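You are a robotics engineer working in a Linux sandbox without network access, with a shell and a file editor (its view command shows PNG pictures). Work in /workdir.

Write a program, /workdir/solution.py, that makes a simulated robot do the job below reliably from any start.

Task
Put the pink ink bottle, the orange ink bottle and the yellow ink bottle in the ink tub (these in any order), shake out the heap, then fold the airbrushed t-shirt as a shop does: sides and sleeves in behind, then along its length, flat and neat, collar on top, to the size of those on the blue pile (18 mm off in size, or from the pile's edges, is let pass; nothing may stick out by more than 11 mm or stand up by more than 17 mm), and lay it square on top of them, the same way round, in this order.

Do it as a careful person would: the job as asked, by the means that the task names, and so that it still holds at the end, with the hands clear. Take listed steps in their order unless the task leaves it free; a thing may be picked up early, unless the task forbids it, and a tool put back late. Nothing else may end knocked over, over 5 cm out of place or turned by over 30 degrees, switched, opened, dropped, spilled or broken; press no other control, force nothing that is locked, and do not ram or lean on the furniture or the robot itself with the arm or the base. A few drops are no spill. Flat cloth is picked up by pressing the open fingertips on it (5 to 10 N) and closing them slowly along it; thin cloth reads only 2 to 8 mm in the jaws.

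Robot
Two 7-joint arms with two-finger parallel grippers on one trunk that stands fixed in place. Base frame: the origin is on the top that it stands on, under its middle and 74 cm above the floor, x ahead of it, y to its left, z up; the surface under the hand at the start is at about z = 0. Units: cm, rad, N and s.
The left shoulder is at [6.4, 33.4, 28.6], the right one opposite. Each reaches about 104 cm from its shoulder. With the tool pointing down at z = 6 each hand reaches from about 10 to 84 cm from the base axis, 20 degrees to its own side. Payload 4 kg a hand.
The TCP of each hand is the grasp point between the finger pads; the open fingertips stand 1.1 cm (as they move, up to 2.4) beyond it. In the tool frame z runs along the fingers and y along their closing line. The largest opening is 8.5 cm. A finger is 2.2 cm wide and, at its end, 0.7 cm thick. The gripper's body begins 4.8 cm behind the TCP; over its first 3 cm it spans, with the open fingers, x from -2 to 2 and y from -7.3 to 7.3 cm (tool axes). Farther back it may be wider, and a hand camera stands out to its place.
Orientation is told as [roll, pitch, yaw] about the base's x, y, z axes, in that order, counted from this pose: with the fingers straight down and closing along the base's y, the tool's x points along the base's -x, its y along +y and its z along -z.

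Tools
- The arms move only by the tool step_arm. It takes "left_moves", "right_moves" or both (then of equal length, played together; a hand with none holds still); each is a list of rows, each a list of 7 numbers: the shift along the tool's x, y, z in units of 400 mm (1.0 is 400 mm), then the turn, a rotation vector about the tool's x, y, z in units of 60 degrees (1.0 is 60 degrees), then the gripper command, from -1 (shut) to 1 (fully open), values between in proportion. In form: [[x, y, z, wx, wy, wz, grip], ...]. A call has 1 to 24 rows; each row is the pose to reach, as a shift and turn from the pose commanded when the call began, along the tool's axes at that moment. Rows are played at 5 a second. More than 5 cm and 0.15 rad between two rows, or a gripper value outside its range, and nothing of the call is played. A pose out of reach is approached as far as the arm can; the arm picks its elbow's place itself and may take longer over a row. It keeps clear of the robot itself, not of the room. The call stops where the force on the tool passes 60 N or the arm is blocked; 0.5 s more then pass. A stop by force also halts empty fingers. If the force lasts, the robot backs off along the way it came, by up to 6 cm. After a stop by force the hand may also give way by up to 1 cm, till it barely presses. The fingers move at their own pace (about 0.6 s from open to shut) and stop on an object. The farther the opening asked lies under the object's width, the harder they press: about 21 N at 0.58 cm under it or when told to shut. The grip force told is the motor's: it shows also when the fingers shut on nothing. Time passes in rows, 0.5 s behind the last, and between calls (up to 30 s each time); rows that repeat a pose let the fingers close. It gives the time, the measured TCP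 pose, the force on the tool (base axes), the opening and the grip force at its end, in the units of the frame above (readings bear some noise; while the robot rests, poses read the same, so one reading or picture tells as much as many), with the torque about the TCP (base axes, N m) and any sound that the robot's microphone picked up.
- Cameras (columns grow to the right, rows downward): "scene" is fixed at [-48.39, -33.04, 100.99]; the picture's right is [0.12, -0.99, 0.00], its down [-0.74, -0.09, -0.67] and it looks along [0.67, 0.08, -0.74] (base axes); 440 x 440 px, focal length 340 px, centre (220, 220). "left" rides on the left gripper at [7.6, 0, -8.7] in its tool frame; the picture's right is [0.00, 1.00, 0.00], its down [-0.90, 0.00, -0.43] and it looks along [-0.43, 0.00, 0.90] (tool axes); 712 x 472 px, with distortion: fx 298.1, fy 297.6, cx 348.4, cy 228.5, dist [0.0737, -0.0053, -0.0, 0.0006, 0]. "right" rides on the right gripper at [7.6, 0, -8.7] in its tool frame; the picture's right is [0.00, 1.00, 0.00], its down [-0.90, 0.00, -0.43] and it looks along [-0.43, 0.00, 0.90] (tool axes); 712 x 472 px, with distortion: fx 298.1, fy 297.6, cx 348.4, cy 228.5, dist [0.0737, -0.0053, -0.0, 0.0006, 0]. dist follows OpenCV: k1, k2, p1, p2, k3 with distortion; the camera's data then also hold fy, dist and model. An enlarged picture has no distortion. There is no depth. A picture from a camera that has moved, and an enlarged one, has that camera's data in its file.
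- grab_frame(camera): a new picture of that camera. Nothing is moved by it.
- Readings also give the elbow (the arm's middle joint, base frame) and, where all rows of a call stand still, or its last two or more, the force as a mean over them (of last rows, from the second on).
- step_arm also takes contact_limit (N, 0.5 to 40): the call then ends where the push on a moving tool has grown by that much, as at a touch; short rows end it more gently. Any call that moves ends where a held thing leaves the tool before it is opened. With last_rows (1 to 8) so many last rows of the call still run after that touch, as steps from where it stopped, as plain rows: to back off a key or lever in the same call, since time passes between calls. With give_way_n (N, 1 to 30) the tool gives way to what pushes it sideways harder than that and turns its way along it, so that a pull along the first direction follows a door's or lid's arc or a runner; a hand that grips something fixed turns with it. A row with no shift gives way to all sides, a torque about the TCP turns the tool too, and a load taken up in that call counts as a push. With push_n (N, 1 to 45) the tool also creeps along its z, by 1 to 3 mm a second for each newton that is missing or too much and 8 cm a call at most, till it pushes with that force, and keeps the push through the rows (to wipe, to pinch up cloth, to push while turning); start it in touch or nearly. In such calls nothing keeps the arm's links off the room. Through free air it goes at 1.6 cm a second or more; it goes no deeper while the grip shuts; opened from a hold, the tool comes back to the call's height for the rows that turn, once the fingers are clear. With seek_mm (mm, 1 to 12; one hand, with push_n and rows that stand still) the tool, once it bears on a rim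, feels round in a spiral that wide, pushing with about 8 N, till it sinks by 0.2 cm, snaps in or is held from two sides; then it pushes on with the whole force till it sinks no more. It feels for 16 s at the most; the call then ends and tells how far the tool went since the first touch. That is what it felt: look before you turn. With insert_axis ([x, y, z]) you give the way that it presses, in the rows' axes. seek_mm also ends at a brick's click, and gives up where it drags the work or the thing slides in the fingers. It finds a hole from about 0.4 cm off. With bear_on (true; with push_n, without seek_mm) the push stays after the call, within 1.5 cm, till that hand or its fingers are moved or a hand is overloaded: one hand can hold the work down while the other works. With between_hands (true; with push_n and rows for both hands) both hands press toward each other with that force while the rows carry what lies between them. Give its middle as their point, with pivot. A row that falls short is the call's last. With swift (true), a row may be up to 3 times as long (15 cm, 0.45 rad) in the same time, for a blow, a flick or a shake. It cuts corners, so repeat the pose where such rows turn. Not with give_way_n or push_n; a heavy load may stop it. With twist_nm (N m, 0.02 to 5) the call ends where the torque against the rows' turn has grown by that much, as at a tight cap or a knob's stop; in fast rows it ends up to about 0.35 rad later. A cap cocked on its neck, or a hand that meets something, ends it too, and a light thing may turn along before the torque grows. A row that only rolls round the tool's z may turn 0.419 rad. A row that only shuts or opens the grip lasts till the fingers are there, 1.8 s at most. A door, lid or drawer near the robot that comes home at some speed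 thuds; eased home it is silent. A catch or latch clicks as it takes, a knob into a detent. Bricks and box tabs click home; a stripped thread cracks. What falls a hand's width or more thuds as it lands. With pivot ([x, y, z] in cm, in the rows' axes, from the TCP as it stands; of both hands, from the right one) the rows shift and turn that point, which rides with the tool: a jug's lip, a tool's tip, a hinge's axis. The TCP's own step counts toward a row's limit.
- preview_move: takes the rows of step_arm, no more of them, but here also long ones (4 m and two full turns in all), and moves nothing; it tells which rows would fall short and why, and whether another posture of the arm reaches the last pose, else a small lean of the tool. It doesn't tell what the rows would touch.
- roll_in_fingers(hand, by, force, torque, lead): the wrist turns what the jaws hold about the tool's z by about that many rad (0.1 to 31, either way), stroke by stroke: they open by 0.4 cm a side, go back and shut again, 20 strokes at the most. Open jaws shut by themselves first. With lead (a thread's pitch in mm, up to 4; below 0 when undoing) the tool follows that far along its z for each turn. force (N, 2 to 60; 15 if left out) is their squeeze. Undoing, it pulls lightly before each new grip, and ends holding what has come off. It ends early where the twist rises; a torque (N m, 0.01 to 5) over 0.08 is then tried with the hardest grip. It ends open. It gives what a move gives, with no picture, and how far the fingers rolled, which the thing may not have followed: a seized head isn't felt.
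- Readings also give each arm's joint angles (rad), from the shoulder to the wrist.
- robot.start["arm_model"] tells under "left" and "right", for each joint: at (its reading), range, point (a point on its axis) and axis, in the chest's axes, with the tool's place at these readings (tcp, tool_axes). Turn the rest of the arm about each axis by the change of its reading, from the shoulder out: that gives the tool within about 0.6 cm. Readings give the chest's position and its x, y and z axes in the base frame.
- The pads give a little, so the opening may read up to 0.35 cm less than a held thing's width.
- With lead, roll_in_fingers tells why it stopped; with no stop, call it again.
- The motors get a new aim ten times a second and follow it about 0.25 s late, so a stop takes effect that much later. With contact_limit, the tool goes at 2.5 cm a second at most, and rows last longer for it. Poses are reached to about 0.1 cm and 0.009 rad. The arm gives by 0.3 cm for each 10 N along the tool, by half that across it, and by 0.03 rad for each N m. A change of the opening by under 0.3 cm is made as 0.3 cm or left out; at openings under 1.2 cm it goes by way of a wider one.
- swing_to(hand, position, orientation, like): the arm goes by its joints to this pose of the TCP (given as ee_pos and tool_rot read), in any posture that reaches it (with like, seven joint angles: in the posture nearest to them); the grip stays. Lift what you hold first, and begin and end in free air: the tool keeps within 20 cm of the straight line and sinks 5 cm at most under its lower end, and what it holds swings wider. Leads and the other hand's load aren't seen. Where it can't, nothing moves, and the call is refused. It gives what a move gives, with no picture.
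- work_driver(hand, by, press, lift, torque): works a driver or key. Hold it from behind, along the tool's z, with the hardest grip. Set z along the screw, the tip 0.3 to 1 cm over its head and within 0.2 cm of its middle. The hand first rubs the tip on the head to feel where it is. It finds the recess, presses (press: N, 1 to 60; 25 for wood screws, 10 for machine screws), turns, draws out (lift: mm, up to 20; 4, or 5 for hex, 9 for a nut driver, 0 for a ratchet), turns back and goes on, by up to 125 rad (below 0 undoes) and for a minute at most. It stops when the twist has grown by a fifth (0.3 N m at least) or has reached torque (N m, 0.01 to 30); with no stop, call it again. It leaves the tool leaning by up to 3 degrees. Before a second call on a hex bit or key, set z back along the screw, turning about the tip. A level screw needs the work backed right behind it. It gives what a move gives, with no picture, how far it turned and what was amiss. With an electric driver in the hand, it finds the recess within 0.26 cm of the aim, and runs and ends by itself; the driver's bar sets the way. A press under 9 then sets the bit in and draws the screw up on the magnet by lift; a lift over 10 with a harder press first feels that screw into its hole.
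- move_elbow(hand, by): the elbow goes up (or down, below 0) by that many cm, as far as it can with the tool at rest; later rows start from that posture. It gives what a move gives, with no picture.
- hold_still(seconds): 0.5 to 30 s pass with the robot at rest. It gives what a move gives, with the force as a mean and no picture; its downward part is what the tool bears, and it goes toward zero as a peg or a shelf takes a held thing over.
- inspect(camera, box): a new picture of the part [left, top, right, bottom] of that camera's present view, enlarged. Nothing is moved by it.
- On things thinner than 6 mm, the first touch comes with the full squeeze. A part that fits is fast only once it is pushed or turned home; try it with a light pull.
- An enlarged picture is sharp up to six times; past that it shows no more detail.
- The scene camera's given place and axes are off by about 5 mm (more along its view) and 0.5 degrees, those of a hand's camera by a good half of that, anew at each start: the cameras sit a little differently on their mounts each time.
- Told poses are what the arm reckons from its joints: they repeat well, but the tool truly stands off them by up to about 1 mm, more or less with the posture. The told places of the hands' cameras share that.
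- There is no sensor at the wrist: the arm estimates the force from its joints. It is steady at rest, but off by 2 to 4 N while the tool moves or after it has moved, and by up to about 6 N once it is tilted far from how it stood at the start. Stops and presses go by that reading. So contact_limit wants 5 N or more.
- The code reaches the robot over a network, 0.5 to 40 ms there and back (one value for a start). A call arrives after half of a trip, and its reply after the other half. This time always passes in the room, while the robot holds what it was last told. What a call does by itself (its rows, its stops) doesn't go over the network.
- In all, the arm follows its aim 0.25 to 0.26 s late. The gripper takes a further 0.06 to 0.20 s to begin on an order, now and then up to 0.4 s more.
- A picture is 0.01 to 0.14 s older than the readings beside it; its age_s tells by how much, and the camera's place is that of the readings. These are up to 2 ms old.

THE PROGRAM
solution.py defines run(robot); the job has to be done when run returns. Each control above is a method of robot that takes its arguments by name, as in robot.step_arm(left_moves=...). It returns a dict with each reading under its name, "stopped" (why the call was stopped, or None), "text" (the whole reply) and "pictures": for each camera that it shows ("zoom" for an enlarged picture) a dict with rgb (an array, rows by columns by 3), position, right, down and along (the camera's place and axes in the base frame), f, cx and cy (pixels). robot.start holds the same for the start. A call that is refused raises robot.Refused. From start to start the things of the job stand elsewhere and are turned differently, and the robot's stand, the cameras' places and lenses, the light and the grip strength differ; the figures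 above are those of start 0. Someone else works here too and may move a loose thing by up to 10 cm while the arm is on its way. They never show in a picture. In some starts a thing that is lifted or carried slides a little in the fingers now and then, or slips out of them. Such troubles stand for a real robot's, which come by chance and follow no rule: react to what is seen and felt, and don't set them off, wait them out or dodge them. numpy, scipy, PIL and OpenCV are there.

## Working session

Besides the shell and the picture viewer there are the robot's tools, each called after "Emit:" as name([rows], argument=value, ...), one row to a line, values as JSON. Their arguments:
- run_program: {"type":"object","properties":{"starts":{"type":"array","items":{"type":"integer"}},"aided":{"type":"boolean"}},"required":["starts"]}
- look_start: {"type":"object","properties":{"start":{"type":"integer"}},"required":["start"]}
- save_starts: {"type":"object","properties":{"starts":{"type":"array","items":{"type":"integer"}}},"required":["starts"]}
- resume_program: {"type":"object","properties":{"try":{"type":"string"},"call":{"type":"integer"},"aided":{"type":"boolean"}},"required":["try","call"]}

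Start 0 reads:
t: 0.0
left_ee_pos: [45.96, -2.01, 37.19]
left_tool_rot: [0.0, -0.002, 0.0]
left_force: [0.0, 0.0, 0.0]
left_torque: [0.0, 0.0, 0.0]
left_width: 8.53
left_grasp_force: 0.0
left_joint angles: [0.763, 0.545, 0.096, 0.911, -0.051, 1.686, 2.456]
left_elbow: [22.21, 18.31, 64.49]
right_ee_pos: [41.4, -46.87, 28.28]
right_tool_rot: [0.0, 0.0, 0.002]
right_force: [0.0, 0.0, 0.0]
right_torque: [0.0, 0.0, 0.0]
right_width: 8.53
right_grasp_force: 0.1
right_joint angles: [0.169, 0.222, 0.679, 1.731, -0.147, 1.239, -2.595]
right_elbow: [15.59, -31.99, 69.51]
chest position: [-0.01, 0.0, 28.58]
chest axes: [[1.0, 0.0004, 0.0], [-0.0004, 1.0, 0.0], [0.0, 0.0, 1.0]]
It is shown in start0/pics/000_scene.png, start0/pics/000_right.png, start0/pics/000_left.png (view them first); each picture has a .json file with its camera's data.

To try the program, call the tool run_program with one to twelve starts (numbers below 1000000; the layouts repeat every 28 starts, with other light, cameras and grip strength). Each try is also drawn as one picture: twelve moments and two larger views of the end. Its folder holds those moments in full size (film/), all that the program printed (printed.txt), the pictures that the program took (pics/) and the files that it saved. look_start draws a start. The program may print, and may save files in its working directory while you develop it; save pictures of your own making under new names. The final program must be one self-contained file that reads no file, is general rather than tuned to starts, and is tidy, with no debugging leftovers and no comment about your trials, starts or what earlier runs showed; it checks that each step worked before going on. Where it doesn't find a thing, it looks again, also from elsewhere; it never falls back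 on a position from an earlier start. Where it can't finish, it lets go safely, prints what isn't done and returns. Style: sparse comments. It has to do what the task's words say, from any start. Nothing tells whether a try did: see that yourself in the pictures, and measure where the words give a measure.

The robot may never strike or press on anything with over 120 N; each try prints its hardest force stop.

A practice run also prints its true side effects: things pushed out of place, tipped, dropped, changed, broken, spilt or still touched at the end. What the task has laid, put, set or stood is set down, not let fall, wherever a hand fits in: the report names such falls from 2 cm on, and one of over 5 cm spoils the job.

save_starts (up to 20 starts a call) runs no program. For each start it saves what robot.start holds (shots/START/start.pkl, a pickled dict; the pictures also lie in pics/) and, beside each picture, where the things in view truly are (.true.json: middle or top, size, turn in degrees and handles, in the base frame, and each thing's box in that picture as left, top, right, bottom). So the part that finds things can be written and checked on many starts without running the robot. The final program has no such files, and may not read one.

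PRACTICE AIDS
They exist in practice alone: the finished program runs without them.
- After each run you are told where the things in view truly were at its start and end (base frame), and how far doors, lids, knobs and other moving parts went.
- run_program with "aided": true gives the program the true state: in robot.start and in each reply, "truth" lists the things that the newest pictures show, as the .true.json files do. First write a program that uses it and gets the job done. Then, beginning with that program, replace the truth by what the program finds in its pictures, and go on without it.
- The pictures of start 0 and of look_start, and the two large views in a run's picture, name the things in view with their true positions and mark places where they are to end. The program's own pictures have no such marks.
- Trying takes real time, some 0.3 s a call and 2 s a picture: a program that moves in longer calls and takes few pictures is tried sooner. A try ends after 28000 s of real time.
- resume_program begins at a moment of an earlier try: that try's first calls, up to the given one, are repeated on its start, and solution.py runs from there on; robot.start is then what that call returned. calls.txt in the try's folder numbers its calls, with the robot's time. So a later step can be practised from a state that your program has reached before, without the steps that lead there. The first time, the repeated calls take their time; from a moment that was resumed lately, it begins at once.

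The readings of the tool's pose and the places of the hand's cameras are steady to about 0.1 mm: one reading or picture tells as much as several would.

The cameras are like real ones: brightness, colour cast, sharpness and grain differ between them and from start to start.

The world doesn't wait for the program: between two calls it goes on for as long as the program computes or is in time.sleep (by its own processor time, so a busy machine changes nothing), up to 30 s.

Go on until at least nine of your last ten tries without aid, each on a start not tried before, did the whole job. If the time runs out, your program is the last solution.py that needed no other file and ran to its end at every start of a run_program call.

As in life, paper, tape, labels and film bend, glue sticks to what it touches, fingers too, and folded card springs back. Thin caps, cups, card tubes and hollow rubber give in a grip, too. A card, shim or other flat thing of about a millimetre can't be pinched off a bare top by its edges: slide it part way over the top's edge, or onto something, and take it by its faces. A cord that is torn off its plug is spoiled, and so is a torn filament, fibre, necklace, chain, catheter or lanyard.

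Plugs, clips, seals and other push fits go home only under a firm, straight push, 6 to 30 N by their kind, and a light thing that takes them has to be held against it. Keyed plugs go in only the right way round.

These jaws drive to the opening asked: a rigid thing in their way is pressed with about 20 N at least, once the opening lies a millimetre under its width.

```bash
cd /workdir; ls -laR . | head -50; cat start0/pics/*.json; nproc; free -g; python3 -V; pip list 2>/dev/null
```

```text
.:
total 16
drwxr-xr-x  4 agent agent 4096 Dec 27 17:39 .
drwxr-xr-x 22 root  root  4096 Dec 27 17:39 ..
drwxr-xr-x  2 agent agent 4096 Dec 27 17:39 pics
drwxr-xr-x  3 agent agent 4096 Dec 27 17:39 start0

./pics:
total 8
drwxr-xr-x 2 agent agent 4096 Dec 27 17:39 .
drwxr-xr-x 4 agent agent 4096 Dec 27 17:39 ..

./start0:
total 12
drwxr-xr-x 3 agent agent 4096 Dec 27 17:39 .
drwxr-xr-x 4 agent agent 4096 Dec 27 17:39 ..
drwxr-xr-x 2 agent agent 4096 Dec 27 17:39 pics

./start0/pics:
total 1112
drwxr-xr-x 2 agent agent   4096 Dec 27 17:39 .
drwxr-xr-x 3 agent agent   4096 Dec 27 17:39 ..
-rw-r--r-- 1 agent agent    269 Jan  1  1970 000_left.json
-rw-r--r-- 1 agent agent 464312 Jan  1  1970 000_left.png
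-rw-r--r-- 1 agent agent    270 Jan  1  1970 000_right.json
-rw-r--r-- 1 agent agent 393815 Jan  1  1970 000_right.png
-rw-r--r-- 1 agent agent    197 Jan  1  1970 000_scene.json
-rw-r--r-- 1 agent agent 251083 Jan  1  1970 000_scene.png
{"position": [38.42, -2.0, 45.87], "right": [-0.0015, 1.0, -0.0012], "down": [0.9026, 0.0019, 0.4305], "along": [0.4305, -0.0005, -0.9026], "f": 298.1, "cx": 348.4, "cy": 228.5, "fy": 297.6, "dist": [0.0737, -0.0053, -0.0, 0.0006, 0], "model": "radial", "age_s": 0.023}{"position": [33.79, -46.84, 36.99], "right": [-0.0026, 1.0, -0.0005], "down": [0.9028, 0.0025, 0.4303], "along": [0.4303, 0.0007, -0.9028], "f": 298.1, "cx": 348.4, "cy": 228.5, "fy": 297.6, "dist": [0.0737, -0.0053, -0.0, 0.0006, 0], "model": "radial", "age_s": 0.051}{"position": [-48.39, -33.04, 100.99], "right": [0.1177, -0.993, 0.0], "down": [-0.7353, -0.0872, -0.6721], "along": [0.6674, 0.0791, -0.7404], "f": 339.7, "cx": 220.0, "cy": 220.0, "age_s": 0.051}2
               total        used        free      shared  buff/cache   available
Mem:               3           0           3           0           0           3
Swap:              0           0           0
Python 3.13.15
```

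View /workdir/start0/pics/000_scene.png

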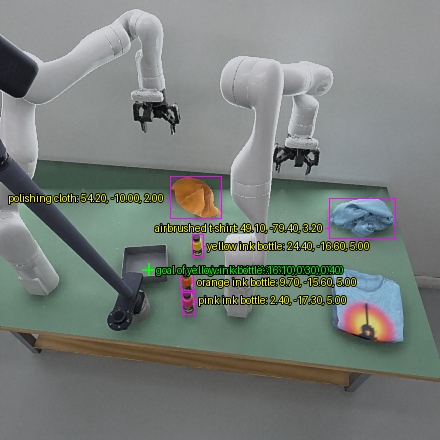

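View /workdir/start0/pics/000_right.png

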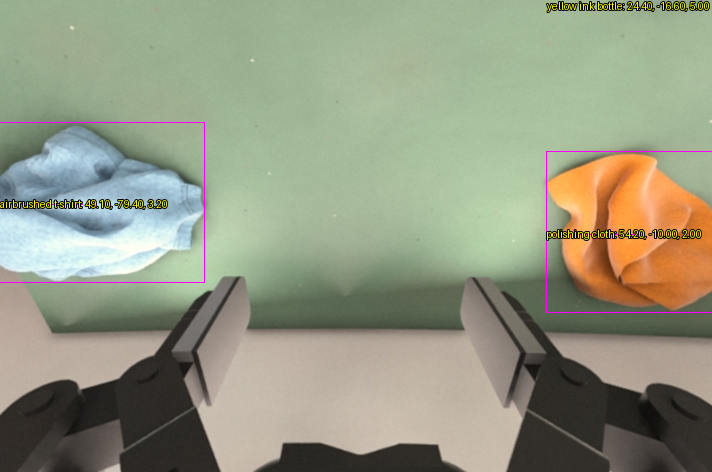

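View /workdir/start0/pics/000_left.png

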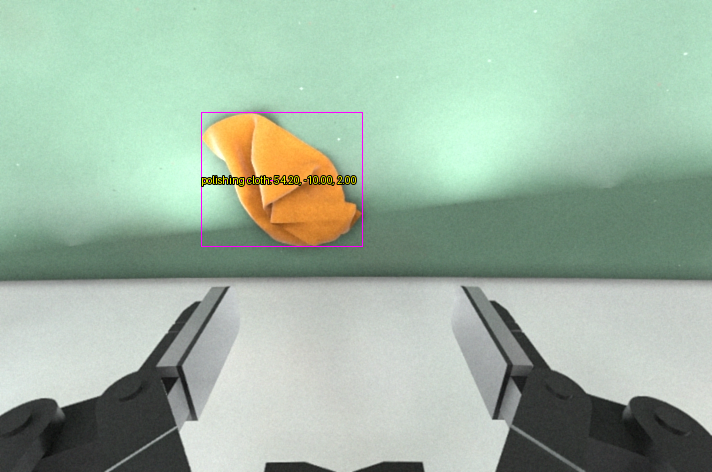

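Emit:
save_starts(starts=[0,1,2,3,4,5,6,7,8,9,10,11,12,13])

```text
shots/0: start.pkl, pics/000_scene.true.json, pics/000_right.true.json, pics/000_left.true.json
shots/1: start.pkl, pics/000_scene.true.json, pics/000_right.true.json, pics/000_left.true.json
shots/2: start.pkl, pics/000_scene.true.json, pics/000_right.true.json, pics/000_left.true.json
shots/3: start.pkl, pics/000_scene.true.json, pics/000_right.true.json, pics/000_left.true.json
shots/4: start.pkl, pics/000_scene.true.json, pics/000_right.true.json, pics/000_left.true.json
shots/5: start.pkl, pics/000_scene.true.json, pics/000_right.true.json, pics/000_left.true.json
shots/6: start.pkl, pics/000_scene.true.json, pics/000_right.true.json, pics/000_left.true.json
shots/7: start.pkl, pics/000_scene.true.json, pics/000_right.true.json, pics/000_left.true.json
shots/8: start.pkl, pics/000_scene.true.json, pics/000_right.true.json, pics/000_left.true.json
shots/9: start.pkl, pics/000_scene.true.json, pics/000_right.true.json, pics/000_left.true.json
shots/10: start.pkl, pics/000_scene.true.json, pics/000_right.true.json, pics/000_left.true.json
shots/11: start.pkl, pics/000_scene.true.json, pics/000_right.true.json, pics/000_left.true.json
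shots/12: start.pkl, pics/000_scene.true.json, pics/000_right.true.json, pics/000_left.true.json
shots/13: start.pkl, pics/000_scene.true.json, pics/000_right.true.json, pics/000_left.true.json
```

```bash
cd /workdir; ls -R shots | head -30; python3 -c "
import numpy, scipy, cv2, PIL; print(numpy.__version__, scipy.__version__, cv2.__version__, PIL.__version__)"; python3 -c "import matplotlib" ; python3 -c "import numba"; which gcc g++ cc clang; python3 -c "import mujoco"
```

```text
shots:
0
1
10
11
12
13
2
3
4
5
6
7
8
9

shots/0:
pics
start.pkl

shots/0/pics:
000_left.json
000_left.png
000_left.true.json
000_right.json
000_right.png
000_right.true.json
000_scene.json
000_scene.png
000_scene.true.json
2.3.5 1.16.1 4.12.0 12.3.0Traceback (most recent call last):
  File "<string>", line 1, in <module>
    import matplotlib
ModuleNotFoundError: No module named 'matplotlib'
Traceback (most recent call last):
  File "<string>", line 1, in <module>
    import numba
ModuleNotFoundError: No module named 'numba'
which: no gcc in (/usr/local/sbin:/usr/local/bin:/usr/sbin:/usr/bin:/sbin:/bin)
which: no g++ in (/usr/local/sbin:/usr/local/bin:/usr/sbin:/usr/bin:/sbin:/bin)
which: no cc in (/usr/local/sbin:/usr/local/bin:/usr/sbin:/usr/bin:/sbin:/bin)
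which: no clang in (/usr/local/sbin:/usr/local/bin:/usr/sbin:/usr/bin:/sbin:/bin)
```

Emit:
save_starts(starts=[14,15,16,17,18,19,20,21,22,23,24,25,26,27])

```text
shots/14: start.pkl, pics/000_scene.true.json, pics/000_right.true.json, pics/000_left.true.json
shots/15: start.pkl, pics/000_scene.true.json, pics/000_right.true.json, pics/000_left.true.json
shots/16: start.pkl, pics/000_scene.true.json, pics/000_right.true.json, pics/000_left.true.json
shots/17: start.pkl, pics/000_scene.true.json, pics/000_right.true.json, pics/000_left.true.json
shots/18: start.pkl, pics/000_scene.true.json, pics/000_right.true.json, pics/000_left.true.json
shots/19: start.pkl, pics/000_scene.true.json, pics/000_right.true.json, pics/000_left.true.json
shots/20: start.pkl, pics/000_scene.true.json, pics/000_right.true.json, pics/000_left.true.json
shots/21: start.pkl, pics/000_scene.true.json, pics/000_right.true.json, pics/000_left.true.json
shots/22: start.pkl, pics/000_scene.true.json, pics/000_right.true.json, pics/000_left.true.json
shots/23: start.pkl, pics/000_scene.true.json, pics/000_right.true.json, pics/000_left.true.json
shots/24: start.pkl, pics/000_scene.true.json, pics/000_right.true.json, pics/000_left.true.json
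shots/25: start.pkl, pics/000_scene.true.json, pics/000_right.true.json, pics/000_left.true.json
shots/26: start.pkl, pics/000_scene.true.json, pics/000_right.true.json, pics/000_left.true.json
shots/27: start.pkl, pics/000_scene.true.json, pics/000_right.true.json, pics/000_left.true.json
```

```bash
cd /workdir; cat shots/0/pics/000_scene.true.json; echo; python3 -c "
import pickle
s=pickle.load(open('shots/0/start.pkl','rb'))
for k,v in s.items():
    if k=='pictures':
        for c,p in v.items(): print(c,{a:(b if a!='rgb' else b.shape) for a,b in p.items()})
    else: print(k,':',v)
"; python3 -c "import mujoco; print(mujoco.__version__)"; python3 -c "help('modules')" 2>/dev/null | head -100
```

```text
{"time_s": 0.0, "things": [{"name": "pink ink bottle", "centre": [2.4, -17.3, 5.0], "size": [3.6, 3.6, 9.9], "yaw": -85.0, "tilt": 0, "foot_top_z": [0.0, 9.9], "box": [182, 290, 194, 314]}, {"name": "ink tub inside", "top": [16.1, 0.3, 0.4], "size": [14.0, 12.0], "yaw": -78.0}, {"name": "orange ink bottle", "centre": [9.7, -15.6, 5.0], "size": [3.6, 3.6, 9.9], "yaw": -109.0, "tilt": 0, "foot_top_z": [0.0, 9.9], "box": [181, 269, 193, 292]}, {"name": "yellow ink bottle", "centre": [24.4, -16.6, 5.0], "size": [3.6, 3.6, 9.9], "yaw": -80.0, "tilt": 0, "foot_top_z": [0.0, 9.9], "box": [192, 234, 203, 257]}, {"name": "airbrushed t-shirt", "centre": [49.1, -79.4, 3.2], "corners": [[39.0, -76.9, 0.2], [44.3, -88.9, 3.3], [58.2, -86.6, 1.4], [48.7, -66.0, 0.6]], "top_z": 8.6, "own_corners": [[53.5, -83.7, 0.2], [48.9, -77.7, 0.1], [49.9, -68.2, 0.8], [55.6, -75.8, 1.3]], "lies_open": 0.19, "neck": [50.1, -67.3, 0.4], "box": [329, 198, 395, 238]}, {"name": "polishing cloth", "centre": [54.2, -10.0, 2.0], "corners": [[41.9, -13.8, 1.4], [45.2, -23.0, 0.1], [61.2, -14.0, 0.2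], [56.6, 0.4, 0.6]], "top_z": 5.3, "own_corners": [[54.3, -11.1, 0.1], [58.7, -0.9, 0.1], [56.5, -2.0, 3.8], [45.2, -23.0, 0.1]], "lies_open": 0.29, "box": [170, 176, 221, 218]}]}
stopped : None
text : t: 0.0
left_ee_pos: [45.96, -2.01, 37.19]
left_tool_rot: [0.0, -0.002, 0.0]
left_force: [0.0, 0.0, 0.0]
left_torque: [0.0, 0.0, 0.0]
left_width: 8.53
left_grasp_force: 0.0
left_joint angles: [0.763, 0.545, 0.096, 0.911, -0.051, 1.686, 2.456]
left_elbow: [22.21, 18.31, 64.49]
right_ee_pos: [41.4, -46.87, 28.28]
right_tool_rot: [0.0, 0.0, 0.002]
right_force: [0.0, 0.0, 0.0]
right_torque: [0.0, 0.0, 0.0]
right_width: 8.53
right_grasp_force: 0.1
right_joint angles: [0.169, 0.222, 0.679, 1.731, -0.147, 1.239, -2.595]
right_elbow: [15.59, -31.99, 69.51]
chest position: [-0.01, 0.0, 28.58]
chest axes: [[1.0, 0.0004, 0.0], [-0.0004, 1.0, 0.0], [0.0, 0.0, 1.0]]
t : 0.0
left_ee_pos : [45.96, -2.01, 37.19]
left_tool_rot : [0.0, -0.002, 0.0]
left_force : [0.0, 0.0, 0.0]
left_torque : [0.0, 0.0, 0.0]
left_width : 8.53
left_grasp_force : 0.0
left_joint angles : [0.763, 0.545, 0.096, 0.911, -0.051, 1.686, 2.456]
left_elbow : [22.21, 18.31, 64.49]
right_ee_pos : [41.4, -46.87, 28.28]
right_tool_rot : [0.0, 0.0, 0.002]
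right_force : [0.0, 0.0, 0.0]
right_torque : [0.0, 0.0, 0.0]
right_width : 8.53
right_grasp_force : 0.1
right_joint angles : [0.169, 0.222, 0.679, 1.731, -0.147, 1.239, -2.595]
right_elbow : [15.59, -31.99, 69.51]
chest position : [-0.01, 0.0, 28.58]
chest axes : [[1.0, 0.0004, 0.0], [-0.0004, 1.0, 0.0], [0.0, 0.0, 1.0]]
scene {'position': array([-48.39, -33.04, 100.99]), 'right': array([ 0.1177, -0.993 ,  0.    ]), 'down': array([-0.7353, -0.0872, -0.6721]), 'along': array([ 0.6674,  0.0791, -0.7404]), 'f': 339.7, 'cx': 220.0, 'cy': 220.0, 'age_s': 0.051, 'rgb': (440, 440, 3)}
right {'position': array([ 33.79, -46.84,  36.99]), 'right': array([-2.6e-03,  1.0e+00, -5.0e-04]), 'down': array([0.9028, 0.0025, 0.4303]), 'along': array([ 4.303e-01,  7.000e-04, -9.028e-01]), 'f': 298.1, 'cx': 348.4, 'cy': 228.5, 'fy': 297.6, 'dist': array([ 0.0737, -0.0053, -0.    ,  0.0006,  0.    ]), 'model': 'radial', 'age_s': 0.051, 'rgb': (472, 712, 3)}
left {'position': array([38.42, -2.  , 45.87]), 'right': array([-0.0015,  1.    , -0.0012]), 'down': array([0.9026, 0.0019, 0.4305]), 'along': array([ 4.305e-01, -5.000e-04, -9.026e-01]), 'f': 298.1, 'cx': 348.4, 'cy': 228.5, 'fy': 297.6, 'dist': array([ 0.0737, -0.0053, -0.    ,  0.0006,  0.    ]), 'model': 'radial', 'age_s': 0.023, 'rgb': (472, 712, 3)}
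arm_model : {'left': {'at': [0.76236, 0.54489, 0.09564, 0.91159, -0.04992, 1.68564, 2.4555], 'range': [[-3.05433, 3.05433], [-2.19911, 2.19911], [-3.05433, 3.05433], [0.03491, 2.53073], [-3.05433, 3.05433], [-2.04204, 2.04204], [-3.05433, 3.05433]], 'point': [[6.0, 33.0, -12.83], [6.37, 33.39, 0.0], [14.7, 26.32, 17.99], [22.19, 18.29, 35.95], [37.8, 4.68, 38.34], [45.93, -2.0, 39.57], [45.94, -2.03, 22.82]], 'axis': [[0.0, 0.0, -1.0], [0.6906, 0.7232, 0.0], [0.3749, -0.358, 0.8551], [0.6283, 0.7764, 0.0495], [0.7685, -0.6293, 0.1159], [0.6336, 0.7737, 0.0], [0.001, -0.0008, -1.0]], 'slides': [False, False, False, False, False, False, False], 'tcp': [45.95, -2.04, 8.62], 'tool_axes': [[-1.0, 0.0001, -0.001], [0.0001, 1.0, -0.0008], [0.001, -0.0008, -1.0]]}, 'right': {'at': [0.16912, 0.22183, 0.67806, 1.73154, -0.14643, 1.23883, -2.59583], 'range': [[-3.05433, 3.05433], [-2.19911, 2.19911], [-3.05433, 3.05433], [0.03491, 2.53073], [-3.05433, 3.05433], [-2.04204, 2.04204], [-3.05433, 3.05433]], 'point': [[6.0, -33.0, -12.83], [6.09, -33.53, 0.0], [10.76, -33.38, 20.53], [15.62, -32.04, 40.96], [32.78, -41.7, 34.09], [41.36, -46.88, 30.65], [41.38, -46.87, 13.9]], 'axis': [[0.0, 0.0, 1.0], [-0.1684, 0.9857, 0.0], [-0.2169, -0.037, -0.9755], [0.4721, 0.8707, -0.138], [-0.8087, 0.49, 0.3253], [0.5182, 0.8553, 0.0], [-0.0005, 0.0003, 1.0]], 'slides': [False, False, False, False, False, False, False], 'tcp': [41.38, -46.87, -0.3], 'tool_axes': [[-1.0, -0.0009, -0.0005], [-0.0009, 1.0, -0.0003], [0.0005, -0.0003, -1.0]]}}
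3.10.0

Please wait a moment while I gather a list of all available modules...

OpenGL              _stat               fcntl               readline
PIL                 _statistics         filecmp             reprlib
__future__          _string             fileinput           resource
__hello__           _strptime           fnmatch             rlcompleter
__phello__          _struct             fractions           robot_link
_abc                _suggestions        fsspec              runpy
_aix_support        _symtable           ftplib              sched
_android_support    _sysconfig          functools           scipy
_apple_support      _sysconfigdata__linux_x86_64-linux-gnu gc                  secrets
_ast                _testbuffer         genericpath         select
_asyncio            _testcapi           getopt              selectors
_bisect             _testclinic         getpass             shelve
_blake2             _testclinic_limited gettext             shlex
_bz2                _testexternalinspection glfw                shutil
_codecs             _testimportmultiple glob                signal
_codecs_cn          _testinternalcapi   graphlib            site
_codecs_hk          _testlimitedcapi    grp                 smtplib
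_codecs_iso2022     _testmultiphase     gzip                socket
_codecs_jp          _testsinglephase    hashlib             socketserver
_codecs_kr          _thread             heapq               sqlite3
_codecs_tw          _threading_local    hmac                sre_compile
_collections        _tokenize           html                sre_constants
_collections_abc    _tracemalloc        http                sre_parse
_colorize           _typing             idlelib             ssl
_compat_pickle      _uuid               imaplib             stat
_compression        _warnings           importlib           statistics
_contextvars        _weakref            importlib_resources string
_csv                _weakrefset         inspect             stringprep
_ctypes             _xxtestfuzz         io                  struct
_ctypes_test        _zoneinfo           ipaddress           subprocess
_curses             abc                 itertools           symtable
_curses_panel       absl                json                sys
_datetime           antigravity         keyword             sysconfig
_dbm                argparse            linecache           syslog
_decimal            array               locale              tabnanny
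_elementtree        ast                 logging             tarfile
_functools          asyncio             lzma                tempfile
_gdbm               atexit              mailbox             termios
_hashlib            base64              marshal             test
_heapq              bdb                 math                textwrap
_imp                binascii            mimetypes           this
_interpchannels     bisect              mmap                threading
_interpqueues       builtins            modulefinder        time
_interpreters       bz2                 mujoco              timeit
_io                 cProfile            multiprocessing     tkinter
_ios_support        calendar            netrc               token
_json               cmath               ntpath              tokenize
_locale             cmd                 nturl2path          tomllib
_lsprof             code                numbers             trace
_lzma               codecs              numpy               traceback
_markupbase         codeop              opcode              tracemalloc
_md5                collections         operator            tty
_multibytecodec     colorsys            optparse            turtle
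_multiprocessing    compileall          os                  turtledemo
_opcode             concurrent          pathlib             types
_opcode_metadata    configparser        pdb                 typing
_operator           contextlib          pickle              typing_extensions
_osx_support        contextvars         pickletools         unicodedata
_pickle             copy                pkgutil             unittest
_posixshmem         copyreg             platform            urllib
_posixsubprocess    csv                 plistlib            uuid
_py_abc             ctypes              poplib              venv
_pydatetime         curses              posix               warnings
_pydecimal          cv2                 posixpath           wave
_pyio               dataclasses         pprint              weakref
_pylong             datetime            profile             webbrowser
_pyrepl             dbm                 pstats              wsgiref
_queue              decimal             pty                 xml
_random             difflib             pwd                 xmlrpc
_sha1               dis                 py_compile          xxlimited
_sha2               doctest             pyclbr              xxlimited_35
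_sha3               email               pydoc               xxsubtype
_signal             encodings           pydoc_data          zipapp
_sitebuiltins       ensurepip           pyexpat             zipfile
_socket             enum                queue               zipimport
_sqlite3            errno               quopri              zipp
_sre                etils               random              zlib
_ssl                faulthandler        re                  zoneinfo

Enter any module name to get more help.  Or, type "modules spam" to search
for modules whose name or summary contain the string "spam".
```

```bash
cd /workdir; mkdir -p dev; cat > dev/sheet.py <<'E'
import cv2, numpy as np, json, sys
for part,(a,b) in enumerate([(0,12),(12,24),(24,28)]):
    ims=[]
    for s in range(a,b):
        im=cv2.imread(f'shots/{s}/pics/000_scene.png')
        cv2.putText(im,str(s),(5,25),0,0.9,(0,0,255),2)
        ims.append(im)
    while len(ims)%4: ims.append(np.zeros_like(ims[0]))
    cv2.imwrite(f'dev/sheet{part}.png',np.vstack([np.hstack(ims[i:i+4]) for i in range(0,len(ims),4)]))
for s in range(28):
    t=json.load(open(f'shots/{s}/pics/000_scene.true.json'))
    c=json.load(open(f'shots/{s}/pics/000_scene.json'))
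    print(s,'cam',c['position'],'; '.join(f"{x['name'].replace(' ink bottle','')} {x.get('centre',x.get('top'))[:2]}"+(f" {x['size']} {x['yaw']}" if 'tub' in x['name'] else '') for x in t['things']))
E
python3 dev/sheet.py
```

```text
0 cam [-48.39, -33.04, 100.99] pink [2.4, -17.3]; ink tub inside [16.1, 0.3] [14.0, 12.0] -78.0; orange [9.7, -15.6]; yellow [24.4, -16.6]; airbrushed t-shirt [49.1, -79.4]; polishing cloth [54.2, -10.0]
1 cam [-51.52, -33.93, 88.49] pink [6.7, -20.0]; ink tub inside [20.4, -5.1] [14.0, 12.0] -57.0; orange [19.4, -21.4]; yellow [25.5, -20.4]; airbrushed t-shirt [58.0, -77.7]; polishing cloth [59.2, -15.0]; folded t-shirt [21.9, -79.9]; folded t-shirt [22.8, -79.5]; ink tub [20.4, -5.1] [15.0, 13.0, 4.5] -57.0
2 cam [94.69, 118.22, 140.3] pink [23.6, -7.6]; ink tub inside [7.8, -12.3] [14.0, 12.0] 53.0; orange [19.9, -1.8]; yellow [8.8, 3.7]; airbrushed t-shirt [41.5, 64.9]; folded t-shirt [61.4, 36.4]
3 cam [77.87, -16.97, 79.15] pink [42.7, 20.0]; ink tub inside [30.3, 7.0] [14.0, 12.0] 100.0; orange [33.2, 22.0]; yellow [25.9, 19.5]; airbrushed t-shirt [-7.6, 85.6]; ink tub [30.3, 7.0] [15.0, 13.0, 4.5] 100.0; folded t-shirt [33.0, 81.1]; folded t-shirt [32.1, 81.4]
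4 cam [-41.05, -31.08, 98.38] pink [10.2, -19.2]; ink tub inside [17.8, -4.9] [14.0, 12.0] -108.0; orange [17.2, -23.9]; yellow [26.5, -18.2]; airbrushed t-shirt [55.2, -78.5]; polishing cloth [59.2, -15.0]; folded t-shirt [21.6, -80.4]; folded t-shirt [22.6, -79.8]
5 cam [-48.44, -46.4, 92.26] pink [9.4, -10.9]; ink tub inside [19.9, 3.9] [14.0, 12.0] -92.0; orange [19.4, -14.4]; yellow [27.6, -11.3]; airbrushed t-shirt [46.7, -73.3]; polishing cloth [59.2, -5.0]; ink tub [19.9, 3.9] [15.0, 13.0, 4.5] -92.0; folded t-shirt [22.5, -71.0]; folded t-shirt [23.4, -71.0]
6 cam [-61.91, -29.01, 83.29] pink [5.6, -18.6]; ink tub inside [18.9, -3.4] [14.0, 12.0] -89.0; orange [16.1, -22.7]; yellow [27.5, -21.6]; airbrushed t-shirt [45.7, -84.3]; polishing cloth [59.2, -15.0]; folded t-shirt [19.1, -82.6]; folded t-shirt [20.0, -82.0]; ink tub [18.9, -3.4] [15.0, 13.0, 4.5] -89.0
7 cam [93.75, 71.63, 75.96] pink [36.9, -14.6]; ink tub inside [19.9, -16.6] [14.0, 12.0] 49.0; orange [29.0, -8.5]; yellow [23.7, -3.3]; airbrushed t-shirt [50.0, 62.1]; ink tub [19.9, -16.6] [15.0, 13.0, 4.5] 49.0; folded t-shirt [73.5, 37.8]; folded t-shirt [72.1, 38.1]
8 cam [-86.48, -54.91, 96.28] pink [10.4, -11.3]; ink tub inside [19.1, 6.6] [14.0, 12.0] -96.0; orange [18.5, -13.2]; yellow [29.0, -12.3]; airbrushed t-shirt [57.2, -70.4]; folded t-shirt [17.4, -69.9]; polishing cloth [59.2, -5.0]; folded t-shirt [18.4, -69.3]
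9 cam [58.28, -55.88, 80.23] pink [24.4, -10.4]; ink tub inside [7.2, -13.1] [14.0, 12.0] 55.0; orange [21.5, -0.4]; yellow [9.1, 6.8]; airbrushed t-shirt [30.7, 70.5]; folded t-shirt [57.9, 42.5]; folded t-shirt [57.4, 43.4]; ink tub [7.2, -13.1] [15.0, 13.0, 4.5] 55.0
10 cam [85.4, -22.55, 67.89] pink [43.0, 18.3]; ink tub inside [29.4, 4.2] [14.0, 12.0] 76.0; orange [35.0, 24.9]; yellow [25.5, 16.8]; airbrushed t-shirt [-7.1, 84.5]; ink tub [29.4, 4.2] [15.0, 13.0, 4.5] 76.0; folded t-shirt [27.2, 80.1]; folded t-shirt [26.2, 80.5]
11 cam [87.2, 84.42, 121.3] pink [42.2, 20.8]; ink tub inside [29.7, 3.3] [14.0, 12.0] 111.0; orange [32.3, 20.6]; yellow [21.2, 17.7]; airbrushed t-shirt [-9.1, 79.6]; ink tub [29.7, 3.3] [15.0, 13.0, 4.5] 111.0; folded t-shirt [34.8, 82.2]; folded t-shirt [33.7, 81.6]
12 cam [88.42, 28.94, 86.54] pink [42.9, 17.2]; ink tub inside [32.5, 5.0] [14.0, 12.0] 89.0; orange [33.5, 20.1]; yellow [25.5, 22.3]; airbrushed t-shirt [-3.6, 83.3]; ink tub [32.5, 5.0] [15.0, 13.0, 4.5] 89.0
13 cam [124.21, 57.27, 92.77] pink [41.2, 22.3]; ink tub inside [30.1, 7.1] [14.0, 12.0] 84.0; orange [31.7, 24.2]; yellow [21.9, 20.8]; airbrushed t-shirt [-7.6, 77.2]; ink tub [30.1, 7.1] [15.0, 13.0, 4.5] 84.0
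14 cam [116.96, 69.38, 110.12] pink [39.5, -15.6]; ink tub inside [18.2, -18.8] [14.0, 12.0] 46.0; orange [31.0, -7.1]; yellow [23.0, -4.1]; airbrushed t-shirt [52.0, 58.7]; folded t-shirt [73.4, 35.6]; folded t-shirt [72.1, 35.9]; ink tub [18.2, -18.8] [15.0, 13.0, 4.5] 46.0
15 cam [21.98, 98.98, 94.4] pink [42.1, 19.0]; ink tub inside [32.2, 7.7] [14.0, 12.0] 88.0; orange [32.2, 23.6]; yellow [22.3, 19.1]; airbrushed t-shirt [-6.4, 82.2]; ink tub [32.2, 7.7] [15.0, 13.0, 4.5] 88.0; folded t-shirt [40.2, 79.0]; folded t-shirt [39.3, 78.5]
16 cam [-85.6, -32.12, 107.63] pink [6.7, -10.9]; ink tub inside [21.1, 4.0] [14.0, 12.0] -77.0; orange [18.9, -12.0]; yellow [29.3, -11.7]; airbrushed t-shirt [57.9, -72.4]; polishing cloth [59.2, -5.0]; ink tub [21.1, 4.0] [15.0, 13.0, 4.5] -77.0
17 cam [-14.31, -118.29, 73.21] pink [1.3, -24.2]; orange [14.8, -29.4]; yellow [23.5, -23.5]; airbrushed t-shirt [49.7, -81.9]; polishing cloth [54.2, -20.0]
18 cam [-52.49, -27.71, 95.05] pink [5.4, -10.0]; ink tub inside [16.9, 5.3] [14.0, 12.0] -107.0; orange [14.8, -14.0]; yellow [27.7, -10.7]; airbrushed t-shirt [46.5, -73.4]; polishing cloth [59.2, -5.0]; folded t-shirt [19.4, -70.1]; folded t-shirt [20.4, -68.8]
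19 cam [103.87, 76.46, 117.0] pink [37.7, -15.8]; ink tub inside [18.5, -15.3] [14.0, 12.0] 59.0; orange [28.9, -6.6]; yellow [24.9, -0.4]; airbrushed t-shirt [45.5, 62.0]; folded t-shirt [73.9, 33.0]; folded t-shirt [72.3, 32.7]; ink tub [18.5, -15.3] [15.0, 13.0, 4.5] 59.0
20 cam [-2.78, 106.49, 84.71] pink [44.3, 22.1]; ink tub inside [29.6, 4.8] [14.0, 12.0] 95.0; orange [30.0, 20.1]; yellow [21.5, 19.6]; airbrushed t-shirt [4.6, 83.7]; ink tub [29.6, 4.8] [15.0, 13.0, 4.5] 95.0; folded t-shirt [29.0, 83.7]
21 cam [99.33, 0.8, 68.68] pink [44.1, 16.7]; ink tub inside [29.7, 3.8] [14.0, 12.0] 112.0; orange [31.3, 20.4]; yellow [24.9, 18.4]; airbrushed t-shirt [-7.4, 85.0]; ink tub [29.7, 3.8] [15.0, 13.0, 4.5] 112.0
22 cam [67.31, 71.06, 95.53] pink [40.1, 20.0]; ink tub inside [32.5, 5.5] [14.0, 12.0] 122.0; orange [30.9, 21.4]; yellow [20.6, 21.3]; airbrushed t-shirt [-7.9, 78.4]; ink tub [32.5, 5.5] [15.0, 13.0, 4.5] 122.0; folded t-shirt [29.1, 80.0]; folded t-shirt [28.1, 80.1]
23 cam [15.3, 111.16, 81.72] pink [44.6, 20.6]; ink tub inside [29.6, 4.5] [14.0, 12.0] 112.0; orange [32.8, 21.8]; yellow [25.6, 18.6]; airbrushed t-shirt [5.4, 84.7]; ink tub [29.6, 4.5] [15.0, 13.0, 4.5] 112.0
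24 cam [112.26, -5.7, 85.92] pink [28.6, -13.3]; ink tub inside [13.2, -17.6] [14.0, 12.0] 52.0; orange [25.0, -8.2]; yellow [16.5, -1.3]; airbrushed t-shirt [42.4, 62.4]; folded t-shirt [66.2, 34.1]; folded t-shirt [64.5, 34.0]
25 cam [81.5, -58.76, 86.9] pink [43.8, 21.0]; ink tub inside [32.7, 6.1] [14.0, 12.0] 85.0; orange [34.9, 22.9]; yellow [21.5, 19.4]; airbrushed t-shirt [2.8, 84.8]; ink tub [32.7, 6.1] [15.0, 13.0, 4.5] 85.0; folded t-shirt [36.9, 82.4]; folded t-shirt [36.0, 82.2]
26 cam [86.56, 49.31, 88.44] pink [40.9, 17.7]; ink tub inside [29.5, 3.8] [14.0, 12.0] 84.0; orange [32.9, 23.5]; yellow [21.3, 20.8]; airbrushed t-shirt [-4.7, 83.4]; ink tub [29.5, 3.8] [15.0, 13.0, 4.5] 84.0; folded t-shirt [30.2, 79.6]; folded t-shirt [29.2, 79.8]
27 cam [96.39, 51.35, 91.6] pink [36.4, -18.8]; ink tub inside [16.8, -17.7] [14.0, 12.0] 35.0; orange [31.8, -10.5]; yellow [23.5, -6.1]; airbrushed t-shirt [44.5, 64.1]; ink tub [16.8, -17.7] [15.0, 13.0, 4.5] 35.0
```

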